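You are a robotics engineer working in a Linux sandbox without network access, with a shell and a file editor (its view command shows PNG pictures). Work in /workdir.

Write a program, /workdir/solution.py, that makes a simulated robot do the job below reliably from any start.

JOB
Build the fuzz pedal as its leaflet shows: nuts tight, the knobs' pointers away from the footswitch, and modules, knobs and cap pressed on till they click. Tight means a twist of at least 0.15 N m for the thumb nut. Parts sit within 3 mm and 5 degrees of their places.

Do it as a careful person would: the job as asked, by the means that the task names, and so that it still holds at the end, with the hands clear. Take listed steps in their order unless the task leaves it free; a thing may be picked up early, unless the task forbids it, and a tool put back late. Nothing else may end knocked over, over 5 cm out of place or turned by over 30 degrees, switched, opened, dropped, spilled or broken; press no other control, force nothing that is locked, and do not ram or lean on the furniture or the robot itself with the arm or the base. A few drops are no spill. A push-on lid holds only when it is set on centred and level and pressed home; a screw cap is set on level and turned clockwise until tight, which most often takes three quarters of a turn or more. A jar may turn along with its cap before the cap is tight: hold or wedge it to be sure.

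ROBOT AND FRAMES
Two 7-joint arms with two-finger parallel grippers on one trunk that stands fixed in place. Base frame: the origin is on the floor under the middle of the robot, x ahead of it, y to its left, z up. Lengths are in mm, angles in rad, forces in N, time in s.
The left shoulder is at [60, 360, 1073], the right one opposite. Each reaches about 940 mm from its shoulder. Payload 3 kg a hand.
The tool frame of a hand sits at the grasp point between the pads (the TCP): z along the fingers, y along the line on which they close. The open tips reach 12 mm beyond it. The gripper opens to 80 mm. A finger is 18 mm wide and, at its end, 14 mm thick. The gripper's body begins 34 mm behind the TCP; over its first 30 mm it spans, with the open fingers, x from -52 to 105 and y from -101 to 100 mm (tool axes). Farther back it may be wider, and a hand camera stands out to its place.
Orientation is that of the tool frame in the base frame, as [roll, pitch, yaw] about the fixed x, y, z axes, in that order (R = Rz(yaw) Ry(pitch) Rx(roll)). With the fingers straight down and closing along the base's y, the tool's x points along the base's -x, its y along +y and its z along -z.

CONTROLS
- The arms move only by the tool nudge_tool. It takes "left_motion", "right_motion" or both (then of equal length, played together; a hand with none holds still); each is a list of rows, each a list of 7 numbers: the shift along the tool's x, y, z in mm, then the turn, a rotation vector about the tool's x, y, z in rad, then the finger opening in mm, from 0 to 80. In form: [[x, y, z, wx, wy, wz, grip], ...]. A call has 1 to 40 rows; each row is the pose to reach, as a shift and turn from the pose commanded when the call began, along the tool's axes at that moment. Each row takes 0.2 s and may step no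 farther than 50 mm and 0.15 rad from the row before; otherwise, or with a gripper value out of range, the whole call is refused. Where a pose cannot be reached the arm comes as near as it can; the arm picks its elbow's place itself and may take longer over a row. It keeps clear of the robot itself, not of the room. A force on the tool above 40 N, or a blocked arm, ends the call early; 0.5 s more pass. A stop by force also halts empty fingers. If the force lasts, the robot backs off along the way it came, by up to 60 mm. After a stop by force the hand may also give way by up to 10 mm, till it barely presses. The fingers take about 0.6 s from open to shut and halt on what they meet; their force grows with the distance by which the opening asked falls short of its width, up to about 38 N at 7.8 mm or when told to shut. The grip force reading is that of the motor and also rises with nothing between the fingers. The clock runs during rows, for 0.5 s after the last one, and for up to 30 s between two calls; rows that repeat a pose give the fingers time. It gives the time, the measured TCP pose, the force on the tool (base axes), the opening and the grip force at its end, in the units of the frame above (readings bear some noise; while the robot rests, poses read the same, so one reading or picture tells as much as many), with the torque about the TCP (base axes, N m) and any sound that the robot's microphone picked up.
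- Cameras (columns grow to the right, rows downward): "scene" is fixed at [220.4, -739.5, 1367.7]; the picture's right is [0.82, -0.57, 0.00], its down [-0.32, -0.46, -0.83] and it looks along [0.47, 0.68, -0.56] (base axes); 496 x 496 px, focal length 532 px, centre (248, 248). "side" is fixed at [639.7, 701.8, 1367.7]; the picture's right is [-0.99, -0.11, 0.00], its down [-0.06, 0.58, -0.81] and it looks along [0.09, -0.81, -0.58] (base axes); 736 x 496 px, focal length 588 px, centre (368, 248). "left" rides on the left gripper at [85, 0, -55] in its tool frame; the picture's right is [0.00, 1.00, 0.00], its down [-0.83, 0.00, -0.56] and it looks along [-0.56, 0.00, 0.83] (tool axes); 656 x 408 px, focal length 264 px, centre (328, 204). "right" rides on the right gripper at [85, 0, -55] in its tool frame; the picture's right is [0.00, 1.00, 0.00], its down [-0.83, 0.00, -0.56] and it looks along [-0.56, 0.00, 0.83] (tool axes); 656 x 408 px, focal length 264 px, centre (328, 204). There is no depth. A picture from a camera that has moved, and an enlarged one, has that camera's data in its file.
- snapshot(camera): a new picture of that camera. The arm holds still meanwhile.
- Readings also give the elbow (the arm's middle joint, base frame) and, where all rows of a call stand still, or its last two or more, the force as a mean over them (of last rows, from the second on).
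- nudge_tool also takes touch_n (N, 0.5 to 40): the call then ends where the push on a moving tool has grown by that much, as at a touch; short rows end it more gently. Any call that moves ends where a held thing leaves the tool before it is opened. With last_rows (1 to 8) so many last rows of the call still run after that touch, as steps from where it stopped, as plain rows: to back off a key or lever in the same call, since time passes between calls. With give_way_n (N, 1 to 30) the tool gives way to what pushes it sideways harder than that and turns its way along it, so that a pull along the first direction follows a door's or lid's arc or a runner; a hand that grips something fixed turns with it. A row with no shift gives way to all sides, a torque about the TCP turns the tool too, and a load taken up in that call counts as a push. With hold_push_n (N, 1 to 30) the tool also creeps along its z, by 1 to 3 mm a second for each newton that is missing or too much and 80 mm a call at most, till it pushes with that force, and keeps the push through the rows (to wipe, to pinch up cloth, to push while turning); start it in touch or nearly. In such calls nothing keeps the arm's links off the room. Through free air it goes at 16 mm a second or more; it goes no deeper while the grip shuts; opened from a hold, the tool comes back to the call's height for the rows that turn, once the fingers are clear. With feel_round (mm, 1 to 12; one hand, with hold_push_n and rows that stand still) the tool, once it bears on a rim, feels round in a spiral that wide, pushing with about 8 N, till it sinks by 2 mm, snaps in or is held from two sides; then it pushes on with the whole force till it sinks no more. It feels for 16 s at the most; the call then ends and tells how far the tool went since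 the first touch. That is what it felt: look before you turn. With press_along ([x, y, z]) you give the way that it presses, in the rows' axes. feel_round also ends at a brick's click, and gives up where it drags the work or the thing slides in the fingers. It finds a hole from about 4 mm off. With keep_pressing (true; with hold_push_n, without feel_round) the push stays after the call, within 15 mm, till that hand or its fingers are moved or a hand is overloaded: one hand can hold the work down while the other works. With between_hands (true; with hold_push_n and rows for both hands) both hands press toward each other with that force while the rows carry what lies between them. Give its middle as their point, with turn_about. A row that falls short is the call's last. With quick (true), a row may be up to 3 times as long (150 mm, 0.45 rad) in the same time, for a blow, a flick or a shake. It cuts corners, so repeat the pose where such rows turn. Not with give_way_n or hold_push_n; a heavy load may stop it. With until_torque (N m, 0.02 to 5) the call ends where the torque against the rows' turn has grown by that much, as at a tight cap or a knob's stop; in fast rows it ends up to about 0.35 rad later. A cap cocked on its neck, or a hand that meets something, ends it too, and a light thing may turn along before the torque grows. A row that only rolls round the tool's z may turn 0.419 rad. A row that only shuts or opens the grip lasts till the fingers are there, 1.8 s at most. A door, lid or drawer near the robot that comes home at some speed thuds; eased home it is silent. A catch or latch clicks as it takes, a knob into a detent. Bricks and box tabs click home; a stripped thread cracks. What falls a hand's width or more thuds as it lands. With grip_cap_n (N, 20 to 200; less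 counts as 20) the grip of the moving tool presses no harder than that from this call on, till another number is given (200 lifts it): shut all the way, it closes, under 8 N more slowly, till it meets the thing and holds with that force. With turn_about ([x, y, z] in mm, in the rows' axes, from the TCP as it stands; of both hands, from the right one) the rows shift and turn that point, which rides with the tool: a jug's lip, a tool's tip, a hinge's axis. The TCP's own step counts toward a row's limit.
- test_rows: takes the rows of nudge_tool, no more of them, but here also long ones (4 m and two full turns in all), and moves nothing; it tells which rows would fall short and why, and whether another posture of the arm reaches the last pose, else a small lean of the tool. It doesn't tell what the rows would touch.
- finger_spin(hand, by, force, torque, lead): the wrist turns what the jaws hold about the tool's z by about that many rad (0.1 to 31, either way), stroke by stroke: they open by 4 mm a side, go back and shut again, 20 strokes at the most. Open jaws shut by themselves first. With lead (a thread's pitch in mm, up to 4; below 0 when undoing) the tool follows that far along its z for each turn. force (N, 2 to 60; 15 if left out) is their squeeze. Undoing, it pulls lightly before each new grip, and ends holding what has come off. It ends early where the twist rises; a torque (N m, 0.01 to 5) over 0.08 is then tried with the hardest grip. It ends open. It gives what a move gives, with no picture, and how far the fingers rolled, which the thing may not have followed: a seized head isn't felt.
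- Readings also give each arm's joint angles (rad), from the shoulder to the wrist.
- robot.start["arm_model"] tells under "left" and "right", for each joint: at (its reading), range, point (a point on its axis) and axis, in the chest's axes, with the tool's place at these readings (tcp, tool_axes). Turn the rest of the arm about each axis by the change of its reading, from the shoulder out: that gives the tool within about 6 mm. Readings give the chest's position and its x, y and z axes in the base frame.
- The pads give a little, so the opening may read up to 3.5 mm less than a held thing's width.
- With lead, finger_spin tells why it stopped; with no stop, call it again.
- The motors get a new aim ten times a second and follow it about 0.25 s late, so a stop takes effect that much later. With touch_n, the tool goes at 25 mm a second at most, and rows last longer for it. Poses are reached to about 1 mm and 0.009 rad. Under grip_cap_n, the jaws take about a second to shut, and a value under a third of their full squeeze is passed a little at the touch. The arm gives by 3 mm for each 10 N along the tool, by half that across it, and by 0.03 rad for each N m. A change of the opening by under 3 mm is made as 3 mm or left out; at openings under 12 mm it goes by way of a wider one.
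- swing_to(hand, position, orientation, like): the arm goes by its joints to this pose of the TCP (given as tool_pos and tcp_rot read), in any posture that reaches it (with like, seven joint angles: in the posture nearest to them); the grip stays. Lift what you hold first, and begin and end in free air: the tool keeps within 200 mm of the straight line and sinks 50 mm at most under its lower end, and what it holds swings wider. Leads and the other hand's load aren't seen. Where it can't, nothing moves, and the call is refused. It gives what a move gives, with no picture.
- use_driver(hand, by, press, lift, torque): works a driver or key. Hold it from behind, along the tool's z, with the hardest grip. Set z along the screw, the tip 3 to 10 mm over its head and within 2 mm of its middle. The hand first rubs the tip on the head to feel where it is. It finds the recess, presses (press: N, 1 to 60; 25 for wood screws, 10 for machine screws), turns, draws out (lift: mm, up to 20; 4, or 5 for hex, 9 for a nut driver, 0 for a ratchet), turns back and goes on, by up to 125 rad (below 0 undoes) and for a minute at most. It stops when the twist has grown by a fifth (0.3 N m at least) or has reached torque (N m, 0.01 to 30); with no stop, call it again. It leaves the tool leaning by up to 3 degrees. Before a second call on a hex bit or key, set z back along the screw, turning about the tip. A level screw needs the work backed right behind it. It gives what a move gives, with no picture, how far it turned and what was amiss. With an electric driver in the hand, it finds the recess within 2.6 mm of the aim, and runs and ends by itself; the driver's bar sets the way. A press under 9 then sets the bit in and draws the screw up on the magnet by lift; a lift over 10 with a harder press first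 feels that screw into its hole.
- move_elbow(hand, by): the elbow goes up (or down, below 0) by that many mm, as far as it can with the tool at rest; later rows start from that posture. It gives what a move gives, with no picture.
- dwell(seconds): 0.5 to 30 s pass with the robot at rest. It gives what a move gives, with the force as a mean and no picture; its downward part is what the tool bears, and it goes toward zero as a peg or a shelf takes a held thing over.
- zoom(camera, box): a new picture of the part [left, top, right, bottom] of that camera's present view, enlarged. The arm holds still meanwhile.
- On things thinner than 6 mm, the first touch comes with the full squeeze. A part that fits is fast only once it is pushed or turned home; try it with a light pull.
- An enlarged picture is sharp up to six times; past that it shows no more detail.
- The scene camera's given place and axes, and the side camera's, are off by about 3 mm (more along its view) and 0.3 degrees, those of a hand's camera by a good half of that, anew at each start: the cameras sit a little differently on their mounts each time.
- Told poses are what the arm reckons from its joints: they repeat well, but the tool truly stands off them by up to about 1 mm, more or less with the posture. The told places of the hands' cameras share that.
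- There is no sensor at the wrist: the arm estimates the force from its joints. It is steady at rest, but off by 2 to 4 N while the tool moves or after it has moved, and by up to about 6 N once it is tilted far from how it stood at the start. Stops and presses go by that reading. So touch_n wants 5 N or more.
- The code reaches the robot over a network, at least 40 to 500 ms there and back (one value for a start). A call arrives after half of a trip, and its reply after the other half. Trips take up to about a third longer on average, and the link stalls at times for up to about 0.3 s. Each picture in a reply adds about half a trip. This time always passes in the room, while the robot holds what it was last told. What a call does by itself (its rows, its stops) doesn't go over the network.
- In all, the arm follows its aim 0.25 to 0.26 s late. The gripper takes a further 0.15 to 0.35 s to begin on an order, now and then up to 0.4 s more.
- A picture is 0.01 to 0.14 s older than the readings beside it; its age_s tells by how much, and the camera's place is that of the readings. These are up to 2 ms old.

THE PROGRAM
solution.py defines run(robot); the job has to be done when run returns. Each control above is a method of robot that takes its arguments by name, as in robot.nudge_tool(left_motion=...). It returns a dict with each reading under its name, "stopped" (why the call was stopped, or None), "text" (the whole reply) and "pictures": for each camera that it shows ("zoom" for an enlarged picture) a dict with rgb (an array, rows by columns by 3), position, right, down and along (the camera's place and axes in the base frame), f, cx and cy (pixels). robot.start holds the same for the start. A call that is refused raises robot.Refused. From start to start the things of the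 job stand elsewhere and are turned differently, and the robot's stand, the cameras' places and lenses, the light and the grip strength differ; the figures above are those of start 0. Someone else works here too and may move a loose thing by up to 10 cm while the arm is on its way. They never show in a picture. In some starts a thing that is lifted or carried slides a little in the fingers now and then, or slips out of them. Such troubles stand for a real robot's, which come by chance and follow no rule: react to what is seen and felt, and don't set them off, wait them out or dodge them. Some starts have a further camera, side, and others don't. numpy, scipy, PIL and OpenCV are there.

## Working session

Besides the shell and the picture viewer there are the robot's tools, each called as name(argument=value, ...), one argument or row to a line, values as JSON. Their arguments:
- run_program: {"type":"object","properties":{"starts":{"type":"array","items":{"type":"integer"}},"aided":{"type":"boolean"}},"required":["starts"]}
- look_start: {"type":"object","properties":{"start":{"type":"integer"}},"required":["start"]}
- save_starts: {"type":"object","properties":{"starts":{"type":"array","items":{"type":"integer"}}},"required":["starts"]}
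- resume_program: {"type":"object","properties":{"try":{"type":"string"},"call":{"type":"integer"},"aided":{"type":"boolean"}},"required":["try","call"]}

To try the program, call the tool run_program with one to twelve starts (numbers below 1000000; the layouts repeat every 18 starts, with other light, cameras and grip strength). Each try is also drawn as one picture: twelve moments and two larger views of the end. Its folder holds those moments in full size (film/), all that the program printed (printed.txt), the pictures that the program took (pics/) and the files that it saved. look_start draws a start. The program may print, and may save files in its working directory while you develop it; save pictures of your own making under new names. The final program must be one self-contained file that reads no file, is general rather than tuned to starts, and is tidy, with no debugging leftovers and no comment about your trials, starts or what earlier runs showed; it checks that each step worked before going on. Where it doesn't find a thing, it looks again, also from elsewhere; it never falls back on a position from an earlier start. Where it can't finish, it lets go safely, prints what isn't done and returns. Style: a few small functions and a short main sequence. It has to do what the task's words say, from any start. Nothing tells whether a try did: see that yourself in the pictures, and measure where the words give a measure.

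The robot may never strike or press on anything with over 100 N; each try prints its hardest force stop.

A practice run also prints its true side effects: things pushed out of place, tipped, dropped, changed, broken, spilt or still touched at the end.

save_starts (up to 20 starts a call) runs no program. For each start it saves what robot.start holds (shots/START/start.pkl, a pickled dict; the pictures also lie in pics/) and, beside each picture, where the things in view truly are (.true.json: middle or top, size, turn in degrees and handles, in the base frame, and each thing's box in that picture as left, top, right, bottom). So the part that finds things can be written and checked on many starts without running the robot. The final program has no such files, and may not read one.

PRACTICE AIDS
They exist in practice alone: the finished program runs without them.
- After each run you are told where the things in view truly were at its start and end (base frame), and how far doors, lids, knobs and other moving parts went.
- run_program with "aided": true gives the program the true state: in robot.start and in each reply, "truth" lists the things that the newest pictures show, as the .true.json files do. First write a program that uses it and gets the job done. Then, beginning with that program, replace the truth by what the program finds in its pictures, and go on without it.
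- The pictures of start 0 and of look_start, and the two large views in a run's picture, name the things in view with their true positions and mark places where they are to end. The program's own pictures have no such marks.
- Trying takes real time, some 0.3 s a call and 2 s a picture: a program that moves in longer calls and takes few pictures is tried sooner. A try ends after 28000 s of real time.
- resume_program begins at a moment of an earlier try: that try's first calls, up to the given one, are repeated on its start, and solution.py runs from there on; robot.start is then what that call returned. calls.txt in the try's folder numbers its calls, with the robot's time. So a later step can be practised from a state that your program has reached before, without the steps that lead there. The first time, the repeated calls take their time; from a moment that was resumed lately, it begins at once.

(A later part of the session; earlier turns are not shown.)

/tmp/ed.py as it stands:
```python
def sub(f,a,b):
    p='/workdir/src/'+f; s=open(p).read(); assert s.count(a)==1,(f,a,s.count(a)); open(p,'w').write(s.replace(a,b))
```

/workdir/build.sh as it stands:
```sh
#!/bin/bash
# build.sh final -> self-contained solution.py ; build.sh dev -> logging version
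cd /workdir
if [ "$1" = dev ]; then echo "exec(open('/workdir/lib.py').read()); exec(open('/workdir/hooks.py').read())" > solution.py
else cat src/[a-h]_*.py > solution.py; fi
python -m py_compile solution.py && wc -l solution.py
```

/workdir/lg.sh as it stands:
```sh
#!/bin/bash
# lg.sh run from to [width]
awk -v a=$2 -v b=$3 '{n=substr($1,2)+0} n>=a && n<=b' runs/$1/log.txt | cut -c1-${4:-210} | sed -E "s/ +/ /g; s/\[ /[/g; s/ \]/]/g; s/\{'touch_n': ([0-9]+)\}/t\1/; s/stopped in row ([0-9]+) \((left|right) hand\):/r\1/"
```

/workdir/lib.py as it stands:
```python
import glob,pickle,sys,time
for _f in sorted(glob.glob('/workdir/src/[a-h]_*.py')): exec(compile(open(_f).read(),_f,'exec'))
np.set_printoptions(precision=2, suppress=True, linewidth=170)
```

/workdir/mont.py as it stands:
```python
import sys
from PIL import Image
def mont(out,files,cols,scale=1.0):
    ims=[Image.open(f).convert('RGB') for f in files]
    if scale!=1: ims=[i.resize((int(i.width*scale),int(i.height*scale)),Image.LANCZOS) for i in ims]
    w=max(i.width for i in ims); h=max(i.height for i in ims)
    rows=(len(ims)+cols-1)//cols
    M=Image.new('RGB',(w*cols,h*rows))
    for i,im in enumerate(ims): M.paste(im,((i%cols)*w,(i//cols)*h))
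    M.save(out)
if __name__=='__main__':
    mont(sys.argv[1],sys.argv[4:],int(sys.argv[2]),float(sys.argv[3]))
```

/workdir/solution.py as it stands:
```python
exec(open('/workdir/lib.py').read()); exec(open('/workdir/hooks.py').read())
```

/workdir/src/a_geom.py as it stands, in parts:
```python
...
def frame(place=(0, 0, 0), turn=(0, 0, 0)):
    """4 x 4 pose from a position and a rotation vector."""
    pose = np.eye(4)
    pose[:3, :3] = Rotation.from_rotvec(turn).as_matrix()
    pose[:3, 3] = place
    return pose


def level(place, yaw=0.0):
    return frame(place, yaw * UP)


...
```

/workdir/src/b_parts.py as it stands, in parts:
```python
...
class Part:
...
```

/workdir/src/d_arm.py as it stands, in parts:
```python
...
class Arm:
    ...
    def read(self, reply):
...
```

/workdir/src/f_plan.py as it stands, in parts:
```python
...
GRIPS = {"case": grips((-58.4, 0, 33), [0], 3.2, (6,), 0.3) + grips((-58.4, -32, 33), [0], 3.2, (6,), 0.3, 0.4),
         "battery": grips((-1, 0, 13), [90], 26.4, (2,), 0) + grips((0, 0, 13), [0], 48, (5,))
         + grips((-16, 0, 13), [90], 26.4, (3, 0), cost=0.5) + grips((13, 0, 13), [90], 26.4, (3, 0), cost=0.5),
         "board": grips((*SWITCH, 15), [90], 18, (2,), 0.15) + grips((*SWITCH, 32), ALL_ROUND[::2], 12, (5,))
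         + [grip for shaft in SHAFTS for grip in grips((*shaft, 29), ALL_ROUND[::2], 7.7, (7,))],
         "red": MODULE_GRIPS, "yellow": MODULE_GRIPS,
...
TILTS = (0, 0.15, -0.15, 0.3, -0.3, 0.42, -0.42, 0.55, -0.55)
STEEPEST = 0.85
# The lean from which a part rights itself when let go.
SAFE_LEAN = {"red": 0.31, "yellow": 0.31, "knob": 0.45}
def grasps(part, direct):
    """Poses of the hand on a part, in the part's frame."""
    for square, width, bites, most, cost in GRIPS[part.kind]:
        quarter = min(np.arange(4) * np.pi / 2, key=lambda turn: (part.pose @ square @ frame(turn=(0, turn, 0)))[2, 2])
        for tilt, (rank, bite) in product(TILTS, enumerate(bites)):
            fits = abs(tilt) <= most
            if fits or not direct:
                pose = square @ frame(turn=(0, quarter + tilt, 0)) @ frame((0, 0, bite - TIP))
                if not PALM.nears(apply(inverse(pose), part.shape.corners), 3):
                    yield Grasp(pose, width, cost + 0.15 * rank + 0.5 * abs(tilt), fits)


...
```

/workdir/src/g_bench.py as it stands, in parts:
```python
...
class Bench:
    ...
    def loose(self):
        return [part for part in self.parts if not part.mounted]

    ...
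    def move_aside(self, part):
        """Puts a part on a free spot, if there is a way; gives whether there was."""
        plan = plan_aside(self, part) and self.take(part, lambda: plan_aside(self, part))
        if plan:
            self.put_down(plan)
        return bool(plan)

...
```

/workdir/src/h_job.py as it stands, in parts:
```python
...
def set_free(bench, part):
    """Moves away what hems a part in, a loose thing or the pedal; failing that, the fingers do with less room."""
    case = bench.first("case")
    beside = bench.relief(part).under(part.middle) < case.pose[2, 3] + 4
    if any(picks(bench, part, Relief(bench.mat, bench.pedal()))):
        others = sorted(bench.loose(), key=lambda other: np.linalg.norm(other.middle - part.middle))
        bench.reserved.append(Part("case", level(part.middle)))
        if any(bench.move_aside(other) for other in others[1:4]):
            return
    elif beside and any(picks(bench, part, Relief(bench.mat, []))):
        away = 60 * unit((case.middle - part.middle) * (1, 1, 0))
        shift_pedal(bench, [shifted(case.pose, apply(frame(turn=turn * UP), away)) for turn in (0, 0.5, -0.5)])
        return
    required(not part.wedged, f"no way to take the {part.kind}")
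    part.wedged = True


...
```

```bash
cd /workdir; ./lg.sh 040_start41 0 900 170 | grep -v "^\[[0-9]* [0-9]*s\] [lr] " | head -90; ls runs/040_start41/o
```

```text
[76 159s] SURVEY mat [751.9 -14.48 747.71] yaw -0.1 lean 0.0
[76 159s] case [692.34 10.17 775.46] yaw 0.2 lean 0.0 True
[76 159s] lid [820.16 -259.25 769.38] yaw -0.0 lean 0.6 
[76 159s] board [785.27 241.78 779.73] yaw -43.1 lean 0.7 
[76 159s] battery [661.25 47.2 779.04] yaw -35.0 lean 64.9 
[76 159s] nut [665.03 -106.02 754.32] yaw 0.8 lean 0.2 
[76 159s] nut [620.85 -77.98 754.37] yaw 22.2 lean 0.4 
[76 159s] red [603.44 213.88 755.09] yaw 0.6 lean 89.8 
[76 159s] yellow [603.18 -122.59 758.29] yaw 118.7 lean 0.8 
[76 159s] cap [763.4 -124.01 754.02] yaw 0.4 lean 0.2 
[76 159s] knob [661.51 -382.46 754.48] yaw 176.4 lean 0.3 
[76 159s] knob [738.49 -189.89 756.52] yaw 93.6 lean 0.1 
[76 159s] knob [765.55 -115.34 772.37] yaw 151.1 lean 43.9 
[76 159s] TAKE battery [661.25 47.2 779.04]
[79 198s] locate battery r 2.08 m 0.97 [650.62 49.97 769.56] yaw 4.6 lean 46.7 d [-5.32 3.2 -2.68] [-0. 0. -0.] | T [-2.1 -0.6 1.4] yaw 5 tilt 47
[79 198s] NO WAY
[79 198s] TAKE nut [620.85 -77.98 754.37]
[81 230s] locate nut r 2.14 m 0.82 [618.32 -75.88 746.77] yaw -4.7 lean 0.1 d [-2.55 2.1 -1.1] [0. 0. 0.] | T [-0.7 0.1 -0.7] yaw 40 tilt 0
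[84 234s] fit nut m 0.82 [618.21 -76.14 747.28] yaw 24.9 lean 0.2 d [-0.1 -0.25 0.5] [-0.1 -0. -0.4] | T [-0.8 -0.1 -0.2] yaw 40 tilt 0
[87 238s] TOOK right w 24.2 cost 0.01 tilt 0.00 aside [631.7 -149.3 747.71] yaw 60.0 lean 0.0
[94 250s] TAKE battery [655.93 50.4 776.37]
[97 284s] locate battery r 1.40 m 0.69 [644.98 47.54 775.69] yaw -0.9 lean 46.8 d [-5.63 -2.34 6.12] [-0. -0. -0.] | T [-7.7 -3.9 7.5] yaw 4 tilt 47
[97 284s] NO WAY
[97 284s] TAKE nut [665.03 -106.02 754.32]
[99 316s] locate nut r 2.21 m 0.83 [661.97 -104. 746.89] yaw 16.3 lean 0.1 d [-3.07 2.02 -0.93] [-0. -0. 0.] | T [-1. 0. -0.6] yaw -88 tilt 0
[102 320s] fit nut m 0.82 [662.09 -103.92 746.66] yaw -13.4 lean 0.3 d [0.09 0.06 -0.23] [0.1 -0.2 0.3] | T [-1. 0.1 -0.8] yaw -88 tilt 0
[105 325s] TOOK right w 24.2 cost 0.03 tilt 0.01 aside [661.76 -104.35 747.71] yaw 30.0 lean 0.0
[112 337s] TAKE battery [650.3 48.06 782.49]
[115 372s] locate battery r 1.67 m 0.93 [648. 49.89 770.87] yaw -178.4 lean 50.3 d [5.08 2.32 -7.15] [0. -0. -0.] | T [-2.6 -1.6 0.3] yaw 4 tilt 47
[115 372s] NO WAY
[115 372s] TAKE nut [661.76 -104.35 754.21]
[117 396s] locate nut r 2.20 m 0.82 [662.04 -104.56 746.45] yaw 0.2 lean 0.1 d [0.27 -0.21 -1.26] [-0. -0. -0.] | T [-1. 0.4 -1.1] yaw -44 tilt 0
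[120 399s] fit nut m 0.82 [661.73 -104.74 746.93] yaw 30.9 lean 0.1 d [-0.3 -0.18 0.48] [0. 0. 0.7] | T [-1.3 0.3 -0.6] yaw -44 tilt 0
[123 404s] TOOK right w 24.2 cost 0.00 tilt 0.00 aside [661.76 -104.35 747.71] yaw 30.0 lean 0.0
[130 414s] TAKE battery [655.38 50.38 775.34]
[133 438s] locate battery r 1.79 m 0.89 [650.2 48.52 770.63] yaw -2.9 lean 47.6 d [0.24 -1.41 2.01] [-0. -0. 0.] | T [-2.4 -3. 2.3] yaw 4 tilt 47
[133 438s] NO WAY
[133 438s] TAKE nut [661.76 -104.35 754.21]
[135 461s] locate nut r 2.21 m 0.84 [662.66 -103.44 746.69] yaw 21.3 lean 0.1 d [0.89 0.9 -1.02] [-0. -0. -0.] | T [-0.3 0.5 -0.8] yaw -54 tilt 0
[138 465s] fit nut m 0.78 [662.48 -104.15 747.67] yaw 20.7 lean 0.2 d [-0.17 -0.68 0.98] [-0.2 0.1 -0.6] | T [-0.5 -0.1 0.2] yaw -54 tilt 0
[141 470s] TOOK right w 24.2 cost 0.02 tilt 0.00 aside [661.76 -104.35 747.71] yaw 60.0 lean 0.0
[148 481s] TAKE battery [655.62 48.98 777.35]
[151 505s] locate battery r 1.80 m 0.96 [646.71 51.8 769.63] yaw 5.1 lean 55.8 d [-2.58 3.09 -1.83] [-0. -0. -0.] | T [-5. 0.1 0.5] yaw 4 tilt 47
[151 505s] NO WAY
[151 505s] TAKE nut [661.76 -104.35 754.21]
0079_battery.jpg
0081_nut.jpg
0084_nut.jpg
0097_battery.jpg
0099_nut.jpg
0102_nut.jpg
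0115_battery.jpg
0117_nut.jpg
0120_nut.jpg
0133_battery.jpg
0135_nut.jpg
0138_nut.jpg
0151_battery.jpg
```

```bash
cd /workdir; python mont.py v/a.jpg 2 1 runs/040_start41/o/0079_battery.jpg runs/040_start41/o/0097_battery.jpg runs/040_start41/o/0115_battery.jpg runs/040_start41/o/0151_battery.jpg; ./lg.sh 039_start41 50 80 200 | cut -c1-220
```

```text
[50 96s] r 20 [715.46 -40.38 842.22] e [-0.02 -0.1 0.03] [-6. 1. 4.] F [0.7 -0.9 -1.] g 9.2 9.8 q [0.3 0.9 0.1 0.1 0.9 -0.6]
[51 98s] r 8 [747.76 -14.28 851.72] e [-0.61 0.23 0.12] [1. -1. 3.] F [0.9 0. -0.9] g 9.2 9.8 q 
[52 98s] refind case m 0.74/2 [806.41 -14.4 747.48] yaw -0.1 lean 0.1 d [-0.33 0.22 -0.08] [-0. 0. -0.1] | T [-1.6 -0.4 -0.6] yaw 0 tilt 0
[53 102s] r 3 [748.4 -14.15 831.53] e [0.36 0.1 0.01] [0. 3. -3.] F [0.8 0.2 -0.5] g 9.2 9.8 q 
[54 104s] r 6 [748.4 -14.25 806.83] e [0.36 -0. 0.31] [0. 1. -3.] F [0.7 0.4 0.2] g 9.2 9.8 t10 q 
[55 104s] fit case m 0.73 [806.5 -14.34 747.39] yaw -0.1 lean 0.1 d [0.09 0.05 -0.09] [0. 0. 0.] | T [-1.5 -0.3 -0.7] yaw 0 tilt 0
[56 106s] r 5 [747.93 -15. 798.49] e [-0.21 -0.8 0.05] [-3. 2. 4.] F [0.5 -0.5 0.1] g 9.2 9.8 t8 q 
[57 108s] r 7 [748.03 -14.1 786.59] e [-0.11 0.1 0.15] [-3. 2. 4.] F [1. 0.8 0.1] g 9.2 9.8 t8 q 
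[58 110s] r 2 [747.93 -14.2 786.59] e [-0.1 -0.1 0.] [8. -3. -2.] F [-1. -2.4 0.8] g 0.0 3.1 q 
[58 110s] TOOK right w 3.2 cost 0.02 tilt 0.00 final
[59 115s] r 22 [631.53 11.9 786.19] e [-0.07 -0.1 -0.2] [2. -0. -3.] F [2.7 -1.6 -0.5] g 0.0 3.1 t25 q 
[60 117s] r 2 [631.43 12. 786.19] e [-0.1 0.1 0.] [-1. 0. 0.] F [-0.2 0.4 -0.7] g 11.1 11.3 q 
[61 119s] r 9 [631.73 11.6 841.09] e [0.3 -0.4 -0.1] [1. -0. -0.] F [0.8 0.5 -1.] g 11.1 11.3 q [0.4 0.7 0.2 -0.1 0.8 -0.9]
[62 119s] refind case m 0.75/2 [689.12 11.3 747.48] yaw -0.3 lean 0.0 d [-0.88 -0.7 -0.08] [-0. 0. -0.3] | T [-1.9 -0.7 -0.6] yaw 0 tilt 0
[62 119s] CHECKPOINT mountbattery real 210s
[62 119s] TAKE battery [706.59 375.84 750.57]
[63 124s] r 4 [631.58 11.95 899.84] e [0. 0.3 -0.16] [0. -0. 0.] F [0.5 1.2 -0.4] g 11.1 11.3 q 
[64 127s] r 13 [538.88 -429.85 999.94] e [-1.12 0.15 -0.06] [-1. 3. 4.] F [0.2 -0.3 0.7] g 11.1 11.3 q [-0. -0.1 -0.1 -0. 0.9 -1.3]
[65 129s] l 8 [706.8 377.71 829.18] e [0.03 -0.67 -0.62] [-3. -1. 2.] F [-1. -0.1 0.8] g 32.4 32.0 q 
[66 129s] locate battery r 1.78 m 0.80 [708. 375.38 744.18] yaw 85.0 lean 10.5 d [1.3 -0.18 2.25] [-0. 0. -0.] | T [0.9 -2.3 -0.2] yaw 85 tilt 11
[67 131s] l 3 [708.55 378.4 812.05] e [0.63 -0.19 0.08] [-0. -1. 4.] F [-0.4 -0.5 0.1] g 32.4 32.0 q 
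[68 133s] l 6 [708.45 378.3 787.25] e [0.53 -0.29 0.28] [-0. -1. 4.] F [0.1 -0.1 1.8] g 32.4 32.0 t10 q 
[69 133s] fit battery m 0.76 [708.13 375.13 744.] yaw 84.8 lean 10.8 d [0.12 -0.19 -0.18] [-0.3 -0. -0.2] | T [1. -2.5 -0.4] yaw 85 tilt 11
[70 135s] l 5 [708.33 378.13 779.1] e [0.28 -0.35 0.33] [-0. 3. 0.] F [-0.3 -0.5 0.6] g 32.4 32.0 t8 q 
[71 137s] l 7 [708.03 378.23 767.] e [-0.02 -0.25 0.23] [-0. 3. 0.] F [0.4 0.4 0.7] g 32.4 32.0 t8 q 
[72 138s] l 2 [708.03 378.23 767.2] e [0. 0. 0.2] [0. 0. -0.] F [0.3 0.2 1.2] g 0.0 25.4 q 
[72 138s] TOOK left w 26.4 cost 0.25 tilt 0.19 final
[73 138s] refind battery m 0.90/2 [708.22 375.31 744.15] yaw 84.9 lean 10.9 d [-0.03 0.31 0.02] [-0.1 -0.1 0.] | T [1.1 -2.3 -0.2] yaw 85 tilt 11
[74 141s] l 7 [708.24 377.91 834.34] e [0.1 -0.2 -0.48] [0. 0. 0.] F [-0.5 0.1 -1.] g 0.0 25.4 q 
[75 144s] l 15 [656.44 48.91 835.34] e [-1.5 -0.48 0.52] [-2. -1. -0.] F [0.3 0.9 0.5] g 0.0 0.0 r15 the held thing left the tool q [0.3 0.7 0.2 -0.2 0.8 -2.6]
[75 144s] TROUBLE the left hand did not get where it was to go attempt>mount>put_in>insert>travel>go>required
[76 145s] l 2 [656.44 49.21 835.24] e [0. 0.3 -0.1] [0. -0. 2.] F [0.2 0.7 0.5] g 0.0 0.0 q 
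[77 147s] l 2 [656.44 49.21 835.24] e [0. 0. 0.] [0. -0. -0.] F [0.3 0.7 0.5] g 8.0 8.2 q 
[78 149s] l 6 [656.44 49.11 860.74] e [0. -0.1 0.5] [0. -0. -0.] F [-0.6 -1. 1.2] g 8.0 8.2 q 
[79 150s] l 4 [656.84 49.61 899.84] e [0.4 0.5 -0.16] [0. -0. -0.] F [-1.2 -0.4 0.7] g 8.0 8.2 q 
[80 152s] l 5 [656.44 49.51 959.94] e [-0.4 -0.1 -0.06] [-2. -1. -2.] F [-0.6 1. -0.4] g 80.0 80.0 q 
```

View /workdir/v/a.jpg

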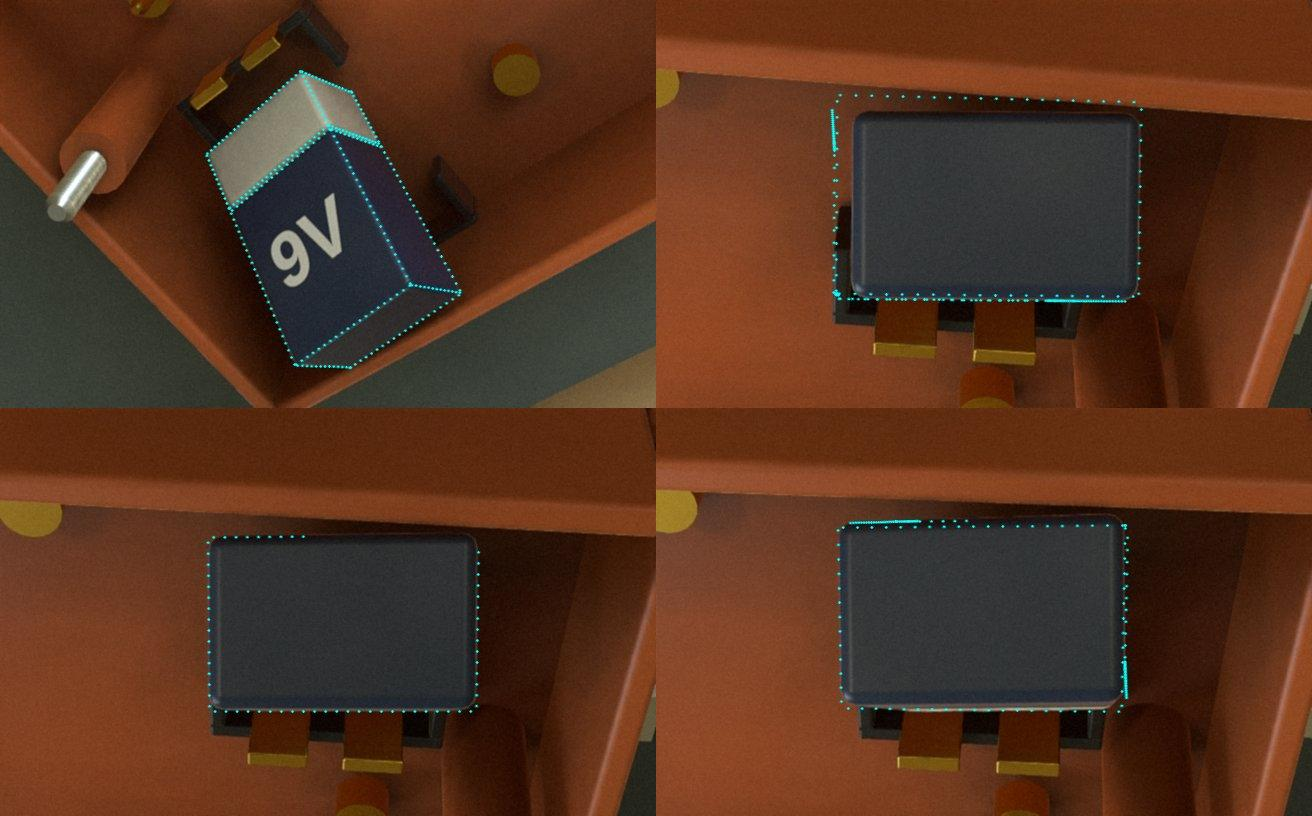

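```bash
cd /workdir; cat /tmp/ed.py; cat > /tmp/e1.py <<'EOF'
exec(open('/tmp/ed.py').read())
sub('f_plan.py','''    for square, width, bites, most, cost in GRIPS[part.kind]:
        quarter = min(np.arange(4) * np.pi / 2, key=lambda turn: (part.pose @ square @ frame(turn=(0, turn, 0)))[2, 2])
        for tilt, (rank, bite) in product(TILTS, enumerate(bites)):
            fits = abs(tilt) <= most
            if fits or not direct:
                pose = square @ frame(turn=(0, quarter + tilt, 0)) @ frame((0, 0, bite - TIP))
''','''    for square, width, bites, most, cost in GRIPS[part.kind]:
        sides = [side for side in (square @ quarter for quarter in QUARTERS) if (part.pose @ side)[2, 2] < -0.4]
        for side, tilt, (rank, bite) in product(sides, TILTS, enumerate(bites)):
            fits = abs(tilt) <= most
            if fits or not direct:
                pose = side @ frame(turn=(0, tilt, 0)) @ frame((0, 0, bite - TIP))
''')
sub('f_plan.py','''STEEPEST = 0.85
''','''QUARTERS = [frame(turn=(0, i * np.pi / 2, 0)) for i in range(4)]
STEEPEST = 0.85
''')
sub('h_job.py','''        others = sorted(bench.loose(), key=lambda other: np.linalg.norm(other.middle - part.middle))
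        bench.reserved.append(Part("case", level(part.middle)))
        if any(bench.move_aside(other) for other in others[1:4]):
            return
''','''        gaps = {other: np.linalg.norm(other.middle - part.middle) - other.shape.radius for other in bench.loose()}
        bench.reserved.append(Part("case", level(part.middle)))
        if any(bench.move_aside(other) for other in sorted(gaps, key=gaps.get) if other is not part and gaps[other] < 70):
            return
''')
EOF
python /tmp/e1.py; cat t_plan.py | head -60
```

```text
def sub(f,a,b):
    p='/workdir/src/'+f; s=open(p).read(); assert s.count(a)==1,(f,a,s.count(a)); open(p,'w').write(s.replace(a,b))
exec(open('/workdir/lib.py').read())
import os
class R: Refused=KeyError
def why(b,p):
    rel=b.relief(p); pose=rel.settle(p); print('WHY',p.kind,p.middle,'axis',p.pose[:3,2],'x',p.pose[:3,0],'settle',(pose-p.pose)[2,3]); rows=[]
    for g in grasps(p,False):
        h=pose@g.pose; t=tilt_of(h)
        rows.append((g.width,*t[:2],min(a.effort(h) for a in b.arms),rel.clearance(apply(h,finger_points(g.width+8)),2),rel.clearance(apply(h,PALM.filling),6)))
    rows=np.array(rows); n=np.linalg.norm(rows[:,1:3],axis=1); rows=rows[(n<.7)&((n>.35)|(p.kind not in SOCKETS))]
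    print(np.unique(rows.round(1),axis=0)[:24])
for n in map(int,sys.argv[1:]):
    r=R(); r.start=pickle.load(open(f'shots/{n%18}/start.pkl','rb')); b=Bench(r); t0=time.time()
    m,ps=pickle.load(open(f'v/found{n%18}.pkl','rb')); b.mat=Part('mat',m); b.parts=[Part(k,p) for k,p in ps]; case=b.first('case'); case.mounted=True
    if n>=18:
        rng=np.random.default_rng(n)
        for p in rng.choice(b.loose(),5,replace=False):
            rel=b.relief(p)
            for _ in range(50):
                q=turned(shifted(p.pose,np.r_[rng.uniform(-70,70,2),0]),rng.uniform(-1,1)*UP); h=rel.under(apply(q,p.shape.filling),6)
                if np.abs(h-m[2,3]).max()<1 and (lean_of(q)<.03 or p.kind in SOCKETS): p.pose=resting(p.shape,q,np.r_[apply(q,p.shape.middle)[:2],m[2,3]]); break
    route=plan_route(b,[level((x,y,case.pose[2,3])) for x in (690,675) for y in (0,12,-12,24,-24)]); b.reserved=route+finished_pedal(route[-1].pose); line=f'L{n} {route[-1].pose[:2,3]}'
    def aside(p):
        global line
        t=time.time(); pl=plan_aside(b,p); t=time.time()-t
        if pl is None:
            if os.environ.get('WHY'): why(b,p)
            line+=f' !!{p.kind}{p.middle.round()} picks={len(list(picks(b,p,b.relief(p))))} lean {np.degrees(lean_of(p.pose)):.0f}'; return
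        line+=f' >{p.kind}({pl.arm.name[0]} {np.linalg.norm(tilt_of(p.pose@pl.grasp.pose)):.2f} d{np.linalg.norm((pl.goal-p.pose)[:2,3]):.0f}'+(' SHIFT' if abs(pl.goal[2,2])<.9 else '')+(f' {t:.0f}s' if t>2 else '')+')'
        p.pose=pl.goal; return True
    for p in to_clear(b,route): aside(p)
    pl=plan_direct(b,case,route[-1].pose); line+=' | case '+(pl.arm.name[0] if pl else '!!'); case.pose=route[-1].pose; b.reserved=finished_pedal(case.pose)
    for kind,seat_ in SEATS.items():
        for s in seat_.places:
            p=[q for q in b.loose() if q.kind==kind][0]; seat=case.pose@level(s); pl=plan_direct(b,p,seat)
            for _ in range(2):
                if pl is None and aside(p): pl=plan_direct(b,p,seat)
            if pl is None: line+=f' !!!{kind}'
            elif pl.cost>.8: line+=f' {kind}:{pl.cost:.1f}'
            p.pose=seat; p.mounted=True
    print(line,f'{time.time()-t0:.0f}s',flush=True)
```

resume_program(
  try="039_start41",
  call=78,
  aided=true,
)

```text
start 41: the program crashed; ended at 331 s after 90 calls; force stops 0; side effects: fz circuit is still touched; picture: runs/041_start41/film.png
truly, at the start (base frame, mm): nine volt battery middle [707.0, 377.0, 753.0], turned -5.0 degrees; circuit board middle [785.0, 242.0, 778.0], turned -134.0 degrees; pedal lid middle [823.0, -259.0, 767.0], turned -90.0 degrees; red clipping module middle [603.0, 215.0, 754.0], turned 91.0 degrees; yellow clipping module middle [664.0, -39.0, 754.0], turned -38.0 degrees; thumb nut middle [619.0, -76.0, 754.0], turned -50.0 degrees; thumb nut middle [634.0, 5.0, 754.0], turned -178.0 degrees; pedal knob middle [734.0, -249.0, 756.0], turned 3.0 degrees; pedal knob middle [740.0, -189.0, 756.0], turned 7.0 degrees; pedal knob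 middle [663.0, -382.0, 756.0], turned 83.0 degrees; footswitch cap middle [765.0, -123.0, 754.0], turned -44.0 degrees; pedal board middle [753.0, -14.0, 748.0], turned -90.0 degrees; pedal case middle [808.0, -14.0, 776.0], turned -90.0 degrees
truly, at the end (base frame, mm): nine volt battery middle [661.0, 51.0, 763.0], turned 90.0 degrees; circuit board middle [693.0, 12.0, 790.0], turned -90.0 degrees; pedal lid middle [823.0, -259.0, 767.0], turned -90.0 degrees; red clipping module middle [603.0, 215.0, 754.0], turned 91.0 degrees; yellow clipping module middle [604.0, -122.0, 757.0], turned -150.0 degrees; thumb nut middle [619.0, -76.0, 754.0], turned -50.0 degrees; thumb nut middle [663.0, -104.0, 754.0], turned -178.0 degrees; pedal knob middle [734.0, -249.0, 756.0], turned 3.0 degrees; pedal knob middle [740.0, -189.0, 756.0], turned 7.0 degrees; pedal knob middle [663.0, -382.0, 756.0], turned 83.0 degrees; footswitch cap middle [765.0, -123.0, 754.0], turned -44.0 degrees; pedal case middle [690.0, 12.0, 776.0], turned -90.0 degrees; pedal board middle [753.0, -14.0, 748.0], turned -90.0 degrees; pedal leaflet middle [1096.0, 6.0, 873.0], turned -98.0 degrees
88 TROUBLE the left hand did not get where it was to go attempt>mount>put_in>fetch>put_down>travel>go>required
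call limit
```

```bash
cd /workdir; ./lg.sh 041_start41 76 140 200 | cut -c1-220
```

```text
[76 159s] SURVEY mat [751.9 -14.48 747.71] yaw -0.1 lean 0.0
[76 159s] case [692.22 10.04 775.46] yaw 0.2 lean 0.0 True
[76 159s] lid [820.12 -259.26 769.44] yaw -0.0 lean 0.6 
[76 159s] board [785.45 241.78 779.35] yaw -43.2 lean 0.6 
[76 159s] battery [658.41 50.01 776.07] yaw 6.2 lean 45.7 
[76 159s] nut [664.94 -106.08 754.23] yaw -0.2 lean 0.2 
[76 159s] nut [617.72 -76.63 753.78] yaw 15.8 lean 0.2 
[76 159s] red [603.31 213.79 754.69] yaw 1.2 lean 89.9 
[76 159s] yellow [603.18 -122.62 758.36] yaw 118.7 lean 0.9 
[76 159s] cap [763.45 -123.99 753.89] yaw 2.3 lean 0.2 
[76 159s] knob [661.5 -382.53 754.39] yaw 175.5 lean 0.3 
[76 159s] knob [738.43 -189.79 756.3] yaw 93.6 lean 0.1 
[76 159s] knob [864.35 252.64 757.55] yaw -90.1 lean 89.7 
[76 159s] TAKE battery [658.41 50.01 776.07]
[77 190s] r 21 [539.75 -430.47 999.73] e [-0.25 -0.47 -0.27] [4. -1. -0.] F [1.2 0.6 -0.7] g 80.0 80.0 q [-0. -0.1 -0.1 -0. 0.9 -1.3]
[78 194s] l 20 [650.19 116.14 934.61] e [0.55 -0.39 -0.26] [-2. 6. 1.] F [-0.8 0.7 2.] g 32.4 32.0 q [0.3 0.4 0.1 -0.1 0.8 -0.6]
[79 198s] l 13 [654.49 48.54 865.91] e [0.14 -0.33 -0.4] [1. -5. 4.] F [-0.7 1.1 1.5] g 32.4 32.0 q [0.5 0.7 -0.1 0.2 1.2 0.5]
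[80 198s] locate battery r 1.61 m 0.71 [656.64 49.36 769.71] yaw 3.3 lean 36.7 d [2.21 0.25 1.26] [0. 0. -0.] | T [2.6 -0.7 2.3] yaw 5 tilt 47
[81 200s] l 4 [652.56 51.76 846.65] e [0.2 0.35 0.11] [2. 4. 3.] F [0. -0.2 1.2] g 32.4 32.0 q 
[82 202s] l 6 [652.36 51.96 821.55] e [-0. 0.55 0.01] [3. 4. 2.] F [-1.2 -0.3 1.2] g 32.4 32.0 t10 q 
[83 202s] fit battery m 0.50 [656.05 49.29 770.63] yaw 2.8 lean 37.4 d [-0.49 -0.13 0.88] [0.2 0.7 -0.6] | T [2.1 -0.9 3.2] yaw 5 tilt 47
[84 204s] l 4 [652.52 50.94 814.36] e [0.33 -0.34 -0.16] [-4. -0. -1.] F [0. -0.1 1.5] g 32.4 32.0 t8 q 
[85 206s] l 6 [652.12 51.54 802.76] e [-0.07 0.26 0.24] [-4. -0. -1.] F [-0.5 -1.6 1.9] g 32.4 32.0 t8 q 
[86 207s] l 2 [652.12 51.64 802.96] e [0. 0.1 0.2] [2. 0. 2.] F [-0.5 -1.3 2.2] g 0.0 25.7 q 
[86 207s] TOOK left w 26.4 cost 1.16 tilt 0.12 aside [618.22 120.07 747.71] yaw -30.0 lean 0.0
[87 208s] l 5 [652.12 51.54 838.06] e [0. -0.1 -0.06] [-1. -0. -2.] F [-0.4 0.2 0.9] g 0.0 25.7 q 
[88 210s] l 11 [613.12 109.44 838.46] e [14.29 -22.21 0.34] [-8. 185. 138.] F [-0.1 -2.6 -0.5] g 0.0 0.0 r7 the held thing left the tool q [0.3 0.5 0.2 0.2 0. 
[88 210s] TROUBLE the left hand did not get where it was to go attempt>mount>put_in>fetch>put_down>travel>go>required
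[89 211s] l 2 [613.12 109.44 838.46] e [0. 0. 0.] [0. -0. -0.] F [-0.1 -1.8 -0.3] g 0.0 0.0 q 
[90 212s] l 2 [613.22 109.44 838.56] e [0.1 0. 0.1] [0. -0. -0.] F [-0.1 -1.9 -0.2] g 8.0 8.2 q 
[91 214s] l 6 [613.42 109.74 863.86] e [0.2 0.3 0.3] [0. -0. -0.] F [-0.2 -1.5 1.2] g 8.0 8.2 q 
[92 216s] l 4 [613.52 109.74 899.56] e [0.1 0. -0.44] [-1. 0. -0.] F [-0.2 -1. 0.1] g 8.0 8.2 q 
[93 217s] l 5 [613.12 109.94 959.26] e [-0.4 0.2 -0.74] [-2. -3. -0.] F [0.2 -0.6 0.1] g 80.0 80.0 q 
[94 222s] l 20 [635.92 218.34 1043.76] e [0.4 0.02 0.55] [0. 0. -2.] F [-1.4 -1.3 -0.7] g 80.0 80.0 q [0.1 -0. 0.2 -0.3 0.2 -2.2]
[95 224s] l 6 [640.32 239.74 1059.86] e [0.32 -0.26 -0.14] [1. 4. -1.] F [0.1 -0.5 -0.6] g 80.0 80.0 q 
[101 229s] r 21 [639.85 -240.07 1060.73] e [-0.15 -0.07 0.73] [6. -0. 2.] F [1.1 -0.5 -1.5] g 80.0 80.0 q [0.2 -0. 0. -0.4 0.2 -2.6]
[106 229s] SURVEY mat [751.9 -14.48 747.71] yaw -0.1 lean 0.0
[106 229s] case [692.3 10.1 775.51] yaw 0.1 lean 0.0 True
[106 229s] lid [820.46 -258.91 769.07] yaw -0.1 lean 0.8 
[106 229s] board [785.35 241.69 779.49] yaw -43.2 lean 0.3 
[106 229s] battery [557.4 119.05 750.94] yaw 175.0 lean 13.5 
[106 229s] nut [665.08 -106.11 754.19] yaw -4.5 lean 0.2 
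[106 229s] nut [616.96 -73.65 748.63] yaw 3.3 lean 8.4 
[106 229s] red [603.67 213.83 755.] yaw 1.1 lean 89.9 
[106 229s] yellow [603.47 -122.42 758.44] yaw 118.8 lean 0.8 
[106 229s] cap [763.67 -123.84 754.15] yaw 2.6 lean 0.2 
[106 229s] knob [661.76 -382.01 754.84] yaw 176.5 lean 0.3 
[106 229s] knob [733.24 -249.59 755.8] yaw 100.3 lean 0.2 
[106 229s] knob [738.76 -189.66 756.57] yaw 94.5 lean 0.2 
[106 229s] TAKE battery [557.4 119.05 750.94]
[107 260s] l 21 [540.71 430.1 999.83] e [0.71 0.1 -0.17] [-4. 0. -1.] F [0. 0.1 1.6] g 80.0 80.0 q [-0.1 -0.1 0. 0. 0.9 -1.4]
[108 263s] r 12 [555.34 119.55 830.64] e [1.61 0.53 0.72] [1. 2. -3.] F [-0.6 -0.4 0.7] g 32.4 32.8 q [0.6 0.7 0.2 -0.6 0.6 -1.9]
[109 263s] locate battery r 2.07 m 0.97 [555.74 120.05 740.14] yaw 174.7 lean 13.6 d [-2.41 0.85 -2.18] [-0. 0. 0.] | T [-0. -1.1 -2.2] yaw -5 tilt 165
[110 265s] r 3 [551.75 119.91 808.16] e [0.45 0.06 0.42] [1. -5. 4.] F [1.2 -0.1 0.] g 32.4 32.8 q 
[111 267s] r 6 [552.25 119.71 783.26] e [0.95 -0.14 0.52] [1. -5. 4.] F [1.4 -0.4 1.7] g 32.4 32.8 t10 q 
[112 267s] fit battery m 0.96 [556.12 120.11 740.77] yaw 174.7 lean 14.1 d [0.31 0.09 0.62] [-0.2 -0.4 0.] | T [0.3 -1. -1.6] yaw -5 tilt 165
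[113 268s] r 5 [551.73 120.58 775.81] e [0.24 0.6 0.49] [4. 3. 3.] F [1.4 -0.2 0.4] g 32.4 32.8 t8 q 
[114 270s] r 7 [551.73 120.28 764.01] e [0.24 0.3 0.69] [4. 3. 3.] F [0.8 -0.3 -0.4] g 32.4 32.8 t8 q 
[115 272s] r 2 [551.73 120.18 764.01] e [0. -0.1 0.] [0. 0. -7.] F [0.8 -0.2 -0.6] g 0.0 25.7 q 
[115 272s] TOOK right w 26.4 cost 0.32 tilt 0.24 final
[116 272s] refind battery m 0.94/1 [555.6 120.04 740.66] yaw 174.8 lean 13.7 d [-0.2 0.14 -0.01] [0. 0.4 0.] | T [-0.2 -1.1 -1.7] yaw -5 tilt 165
[117 274s] r 6 [551.78 119.96 819.31] e [0.3 0. 0.36] [0. -0. -0.] F [1. 0.5 -0.6] g 0.0 25.7 q 
[118 278s] r 20 [639.58 62.06 821.21] e [0.42 -0.27 0.46] [-2. -1. 5.] F [0.6 0.3 -0.5] g 0.0 25.0 q [0.7 0.8 -0.1 0.1 0.8 -0.]
[119 280s] r 7 [661.08 47.66 820.91] e [0.08 -0.27 -0.2] [-0. -4. -1.] F [0.6 0.2 0.] g 0.0 25.0 q 
[120 280s] refind battery m 0.98/2 [662.71 48.14 794.01] yaw -0.5 lean 0.8 d [-0.12 -0.01 -3.19] [-0.2 -0.6 -0.5] | T [-1.7 0.2 -1.5] yaw -180 tilt 180
[121 280s] refind case m 0.79/2 [690.06 11.59 747.39] yaw -0.2 lean 0.0 d [-2.23 1.49 -0.17] [0. 0. -0.3] | T [-0.9 -0.4 -0.7] yaw 0 tilt 0
[122 283s] r 3 [658.91 49.41 823.66] e [-0.38 -0.12 -0.49] [4. 1. -6.] F [1. -0.1 -1.2] g 0.0 25.0 q 
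[123 285s] r 9 [659.31 49.31 796.96] e [0.02 -0.22 -0.19] [4. 1. -6.] F [1.9 0.9 -0.6] g 0.0 25.0 t8 q 
[124 285s] refind battery m 0.71/2 [660.11 49.28 770.26] yaw -0.5 lean 0.5 d [-0.24 -0.01 0.01] [-0. -0.4 -0.1] | T [-2.3 -0.7 -1.2] yaw -180 tilt 179
[125 285s] refind case m 0.76/2 [689.99 11.48 747.25] yaw -0.3 lean 0.0 d [-0.07 -0.12 -0.14] [0. 0. -0.1] | T [-1. -0.5 -0.8] yaw 0 tilt 0
[126 288s] r 6 [659.12 49.05 790.21] e [-0.53 -0.4 0.19] [-4. -4. -4.] F [1.2 -0.4 0.3] g 0.0 25.0 t8 q 
[127 292s] r 21 [659.52 49.35 779.81] e [-0.13 -0.1 2.79] [0. 1. 7.] F [0.5 0.3 1.7] g 0.0 25.0 t6 r21 TOUCH q 
[127 292s] INSERTED battery [-0.16 -0.1 -0.21] yaw 0.4 lean 0.1
[128 294s] r 2 [659.52 49.45 779.91] e [0. 0.1 0.1] [-0. -0. -0.] F [0.2 1.8 -0.2] g 29.0 29.2 q 
[129 296s] r 8 [659.62 49.75 824.61] e [0.1 0.3 -0.3] [-0. 0. -2.] F [0.6 -0.2 -1.6] g 29.0 29.2 q 
[130 297s] r 3 [659.72 49.75 821.31] e [0.3 0.14 0.04] [-1. 5. 1.] F [1.7 -1. -0.4] g 29.0 29.2 q 
[131 297s] refind case m 0.83/2 [690.01 11.65 747.19] yaw -0.5 lean 0.0 d [0.03 0.18 -0.06] [-0. 0. -0.2] | T [0. -0.3 -0.9] yaw 0 tilt 0
[132 297s] refind battery m 0.98/1 [660. 50.32 753.62] yaw -0.2 lean 0.2 d [-0.62 0.42 0.4] [-0.1 -0.2 0.3] | T [-2.3 -0.7 -0.8] yaw -180 tilt 180
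[132 297s] CHECKPOINT mountboard real 156s
[132 297s] TAKE board [785.35 241.69 779.49]
[133 300s] r 5 [659.44 49.89 899.65] e [-0.3 0.1 -0.35] [0. -0. -0.] F [0.8 0.9 -0.2] g 29.0 29.2 q 
[134 304s] r 14 [538.24 -429.71 999.65] e [-1.76 0.29 -0.35] [2. 0. 0.] F [0.6 0. 0.5] g 29.0 29.2 q [0.3 -0.1 -0.4 -0.1 0.9 -1.3]
[135 306s] l 9 [757.81 266.8 847.83] e [0.5 -1.25 0.2] [0. -2. -2.] F [-0.9 0.5 2.4] g 24.0 23.8 q [0.1 0.7 0. -0. 0.8 -0.6]
[136 306s] locate board r 1.88 m 0.88 [785.08 242.88 756.66] yaw -43.2 lean 0.2 d [0.78 0.22 -0.82] [0. -0. -0.] | T [1.1 -0.1 0.7] yaw -44 tilt 0
[137 310s] l 3 [758.47 267.77 827.02] e [0.4 -0.52 0.49] [-3. -0. -1.] F [0. 0. 1.2] g 24.0 23.8 q 
[138 312s] l 6 [758.07 267.87 801.92] e [0. -0.42 0.39] [-3. -0. -1.] F [-0.2 0.9 2.1] g 24.0 23.8 t10 q 
[139 312s] fit board m 0.88 [785.36 242.72 756.3] yaw -43.2 lean 0.3 d [0.25 -0.12 -0.35] [-0.1 -0.1 -0.] | T [1.4 -0.2 0.3] yaw -44 tilt 0
[140 314s] l 5 [758.54 268.09 793.34] e [0.22 -0.1 0.25] [0. 0. -1.] F [-0.3 0.8 1.8] g 24.0 23.8 t8 q 
```

```bash
cd /workdir; rm -f force.txt; echo 1000 > limit.txt; python mont.py v/a.jpg 2 1 runs/041_start41/o/0109_battery.jpg runs/041_start41/o/0132_battery.jpg; ./build.sh final
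```

```text
1495 solution.py
```

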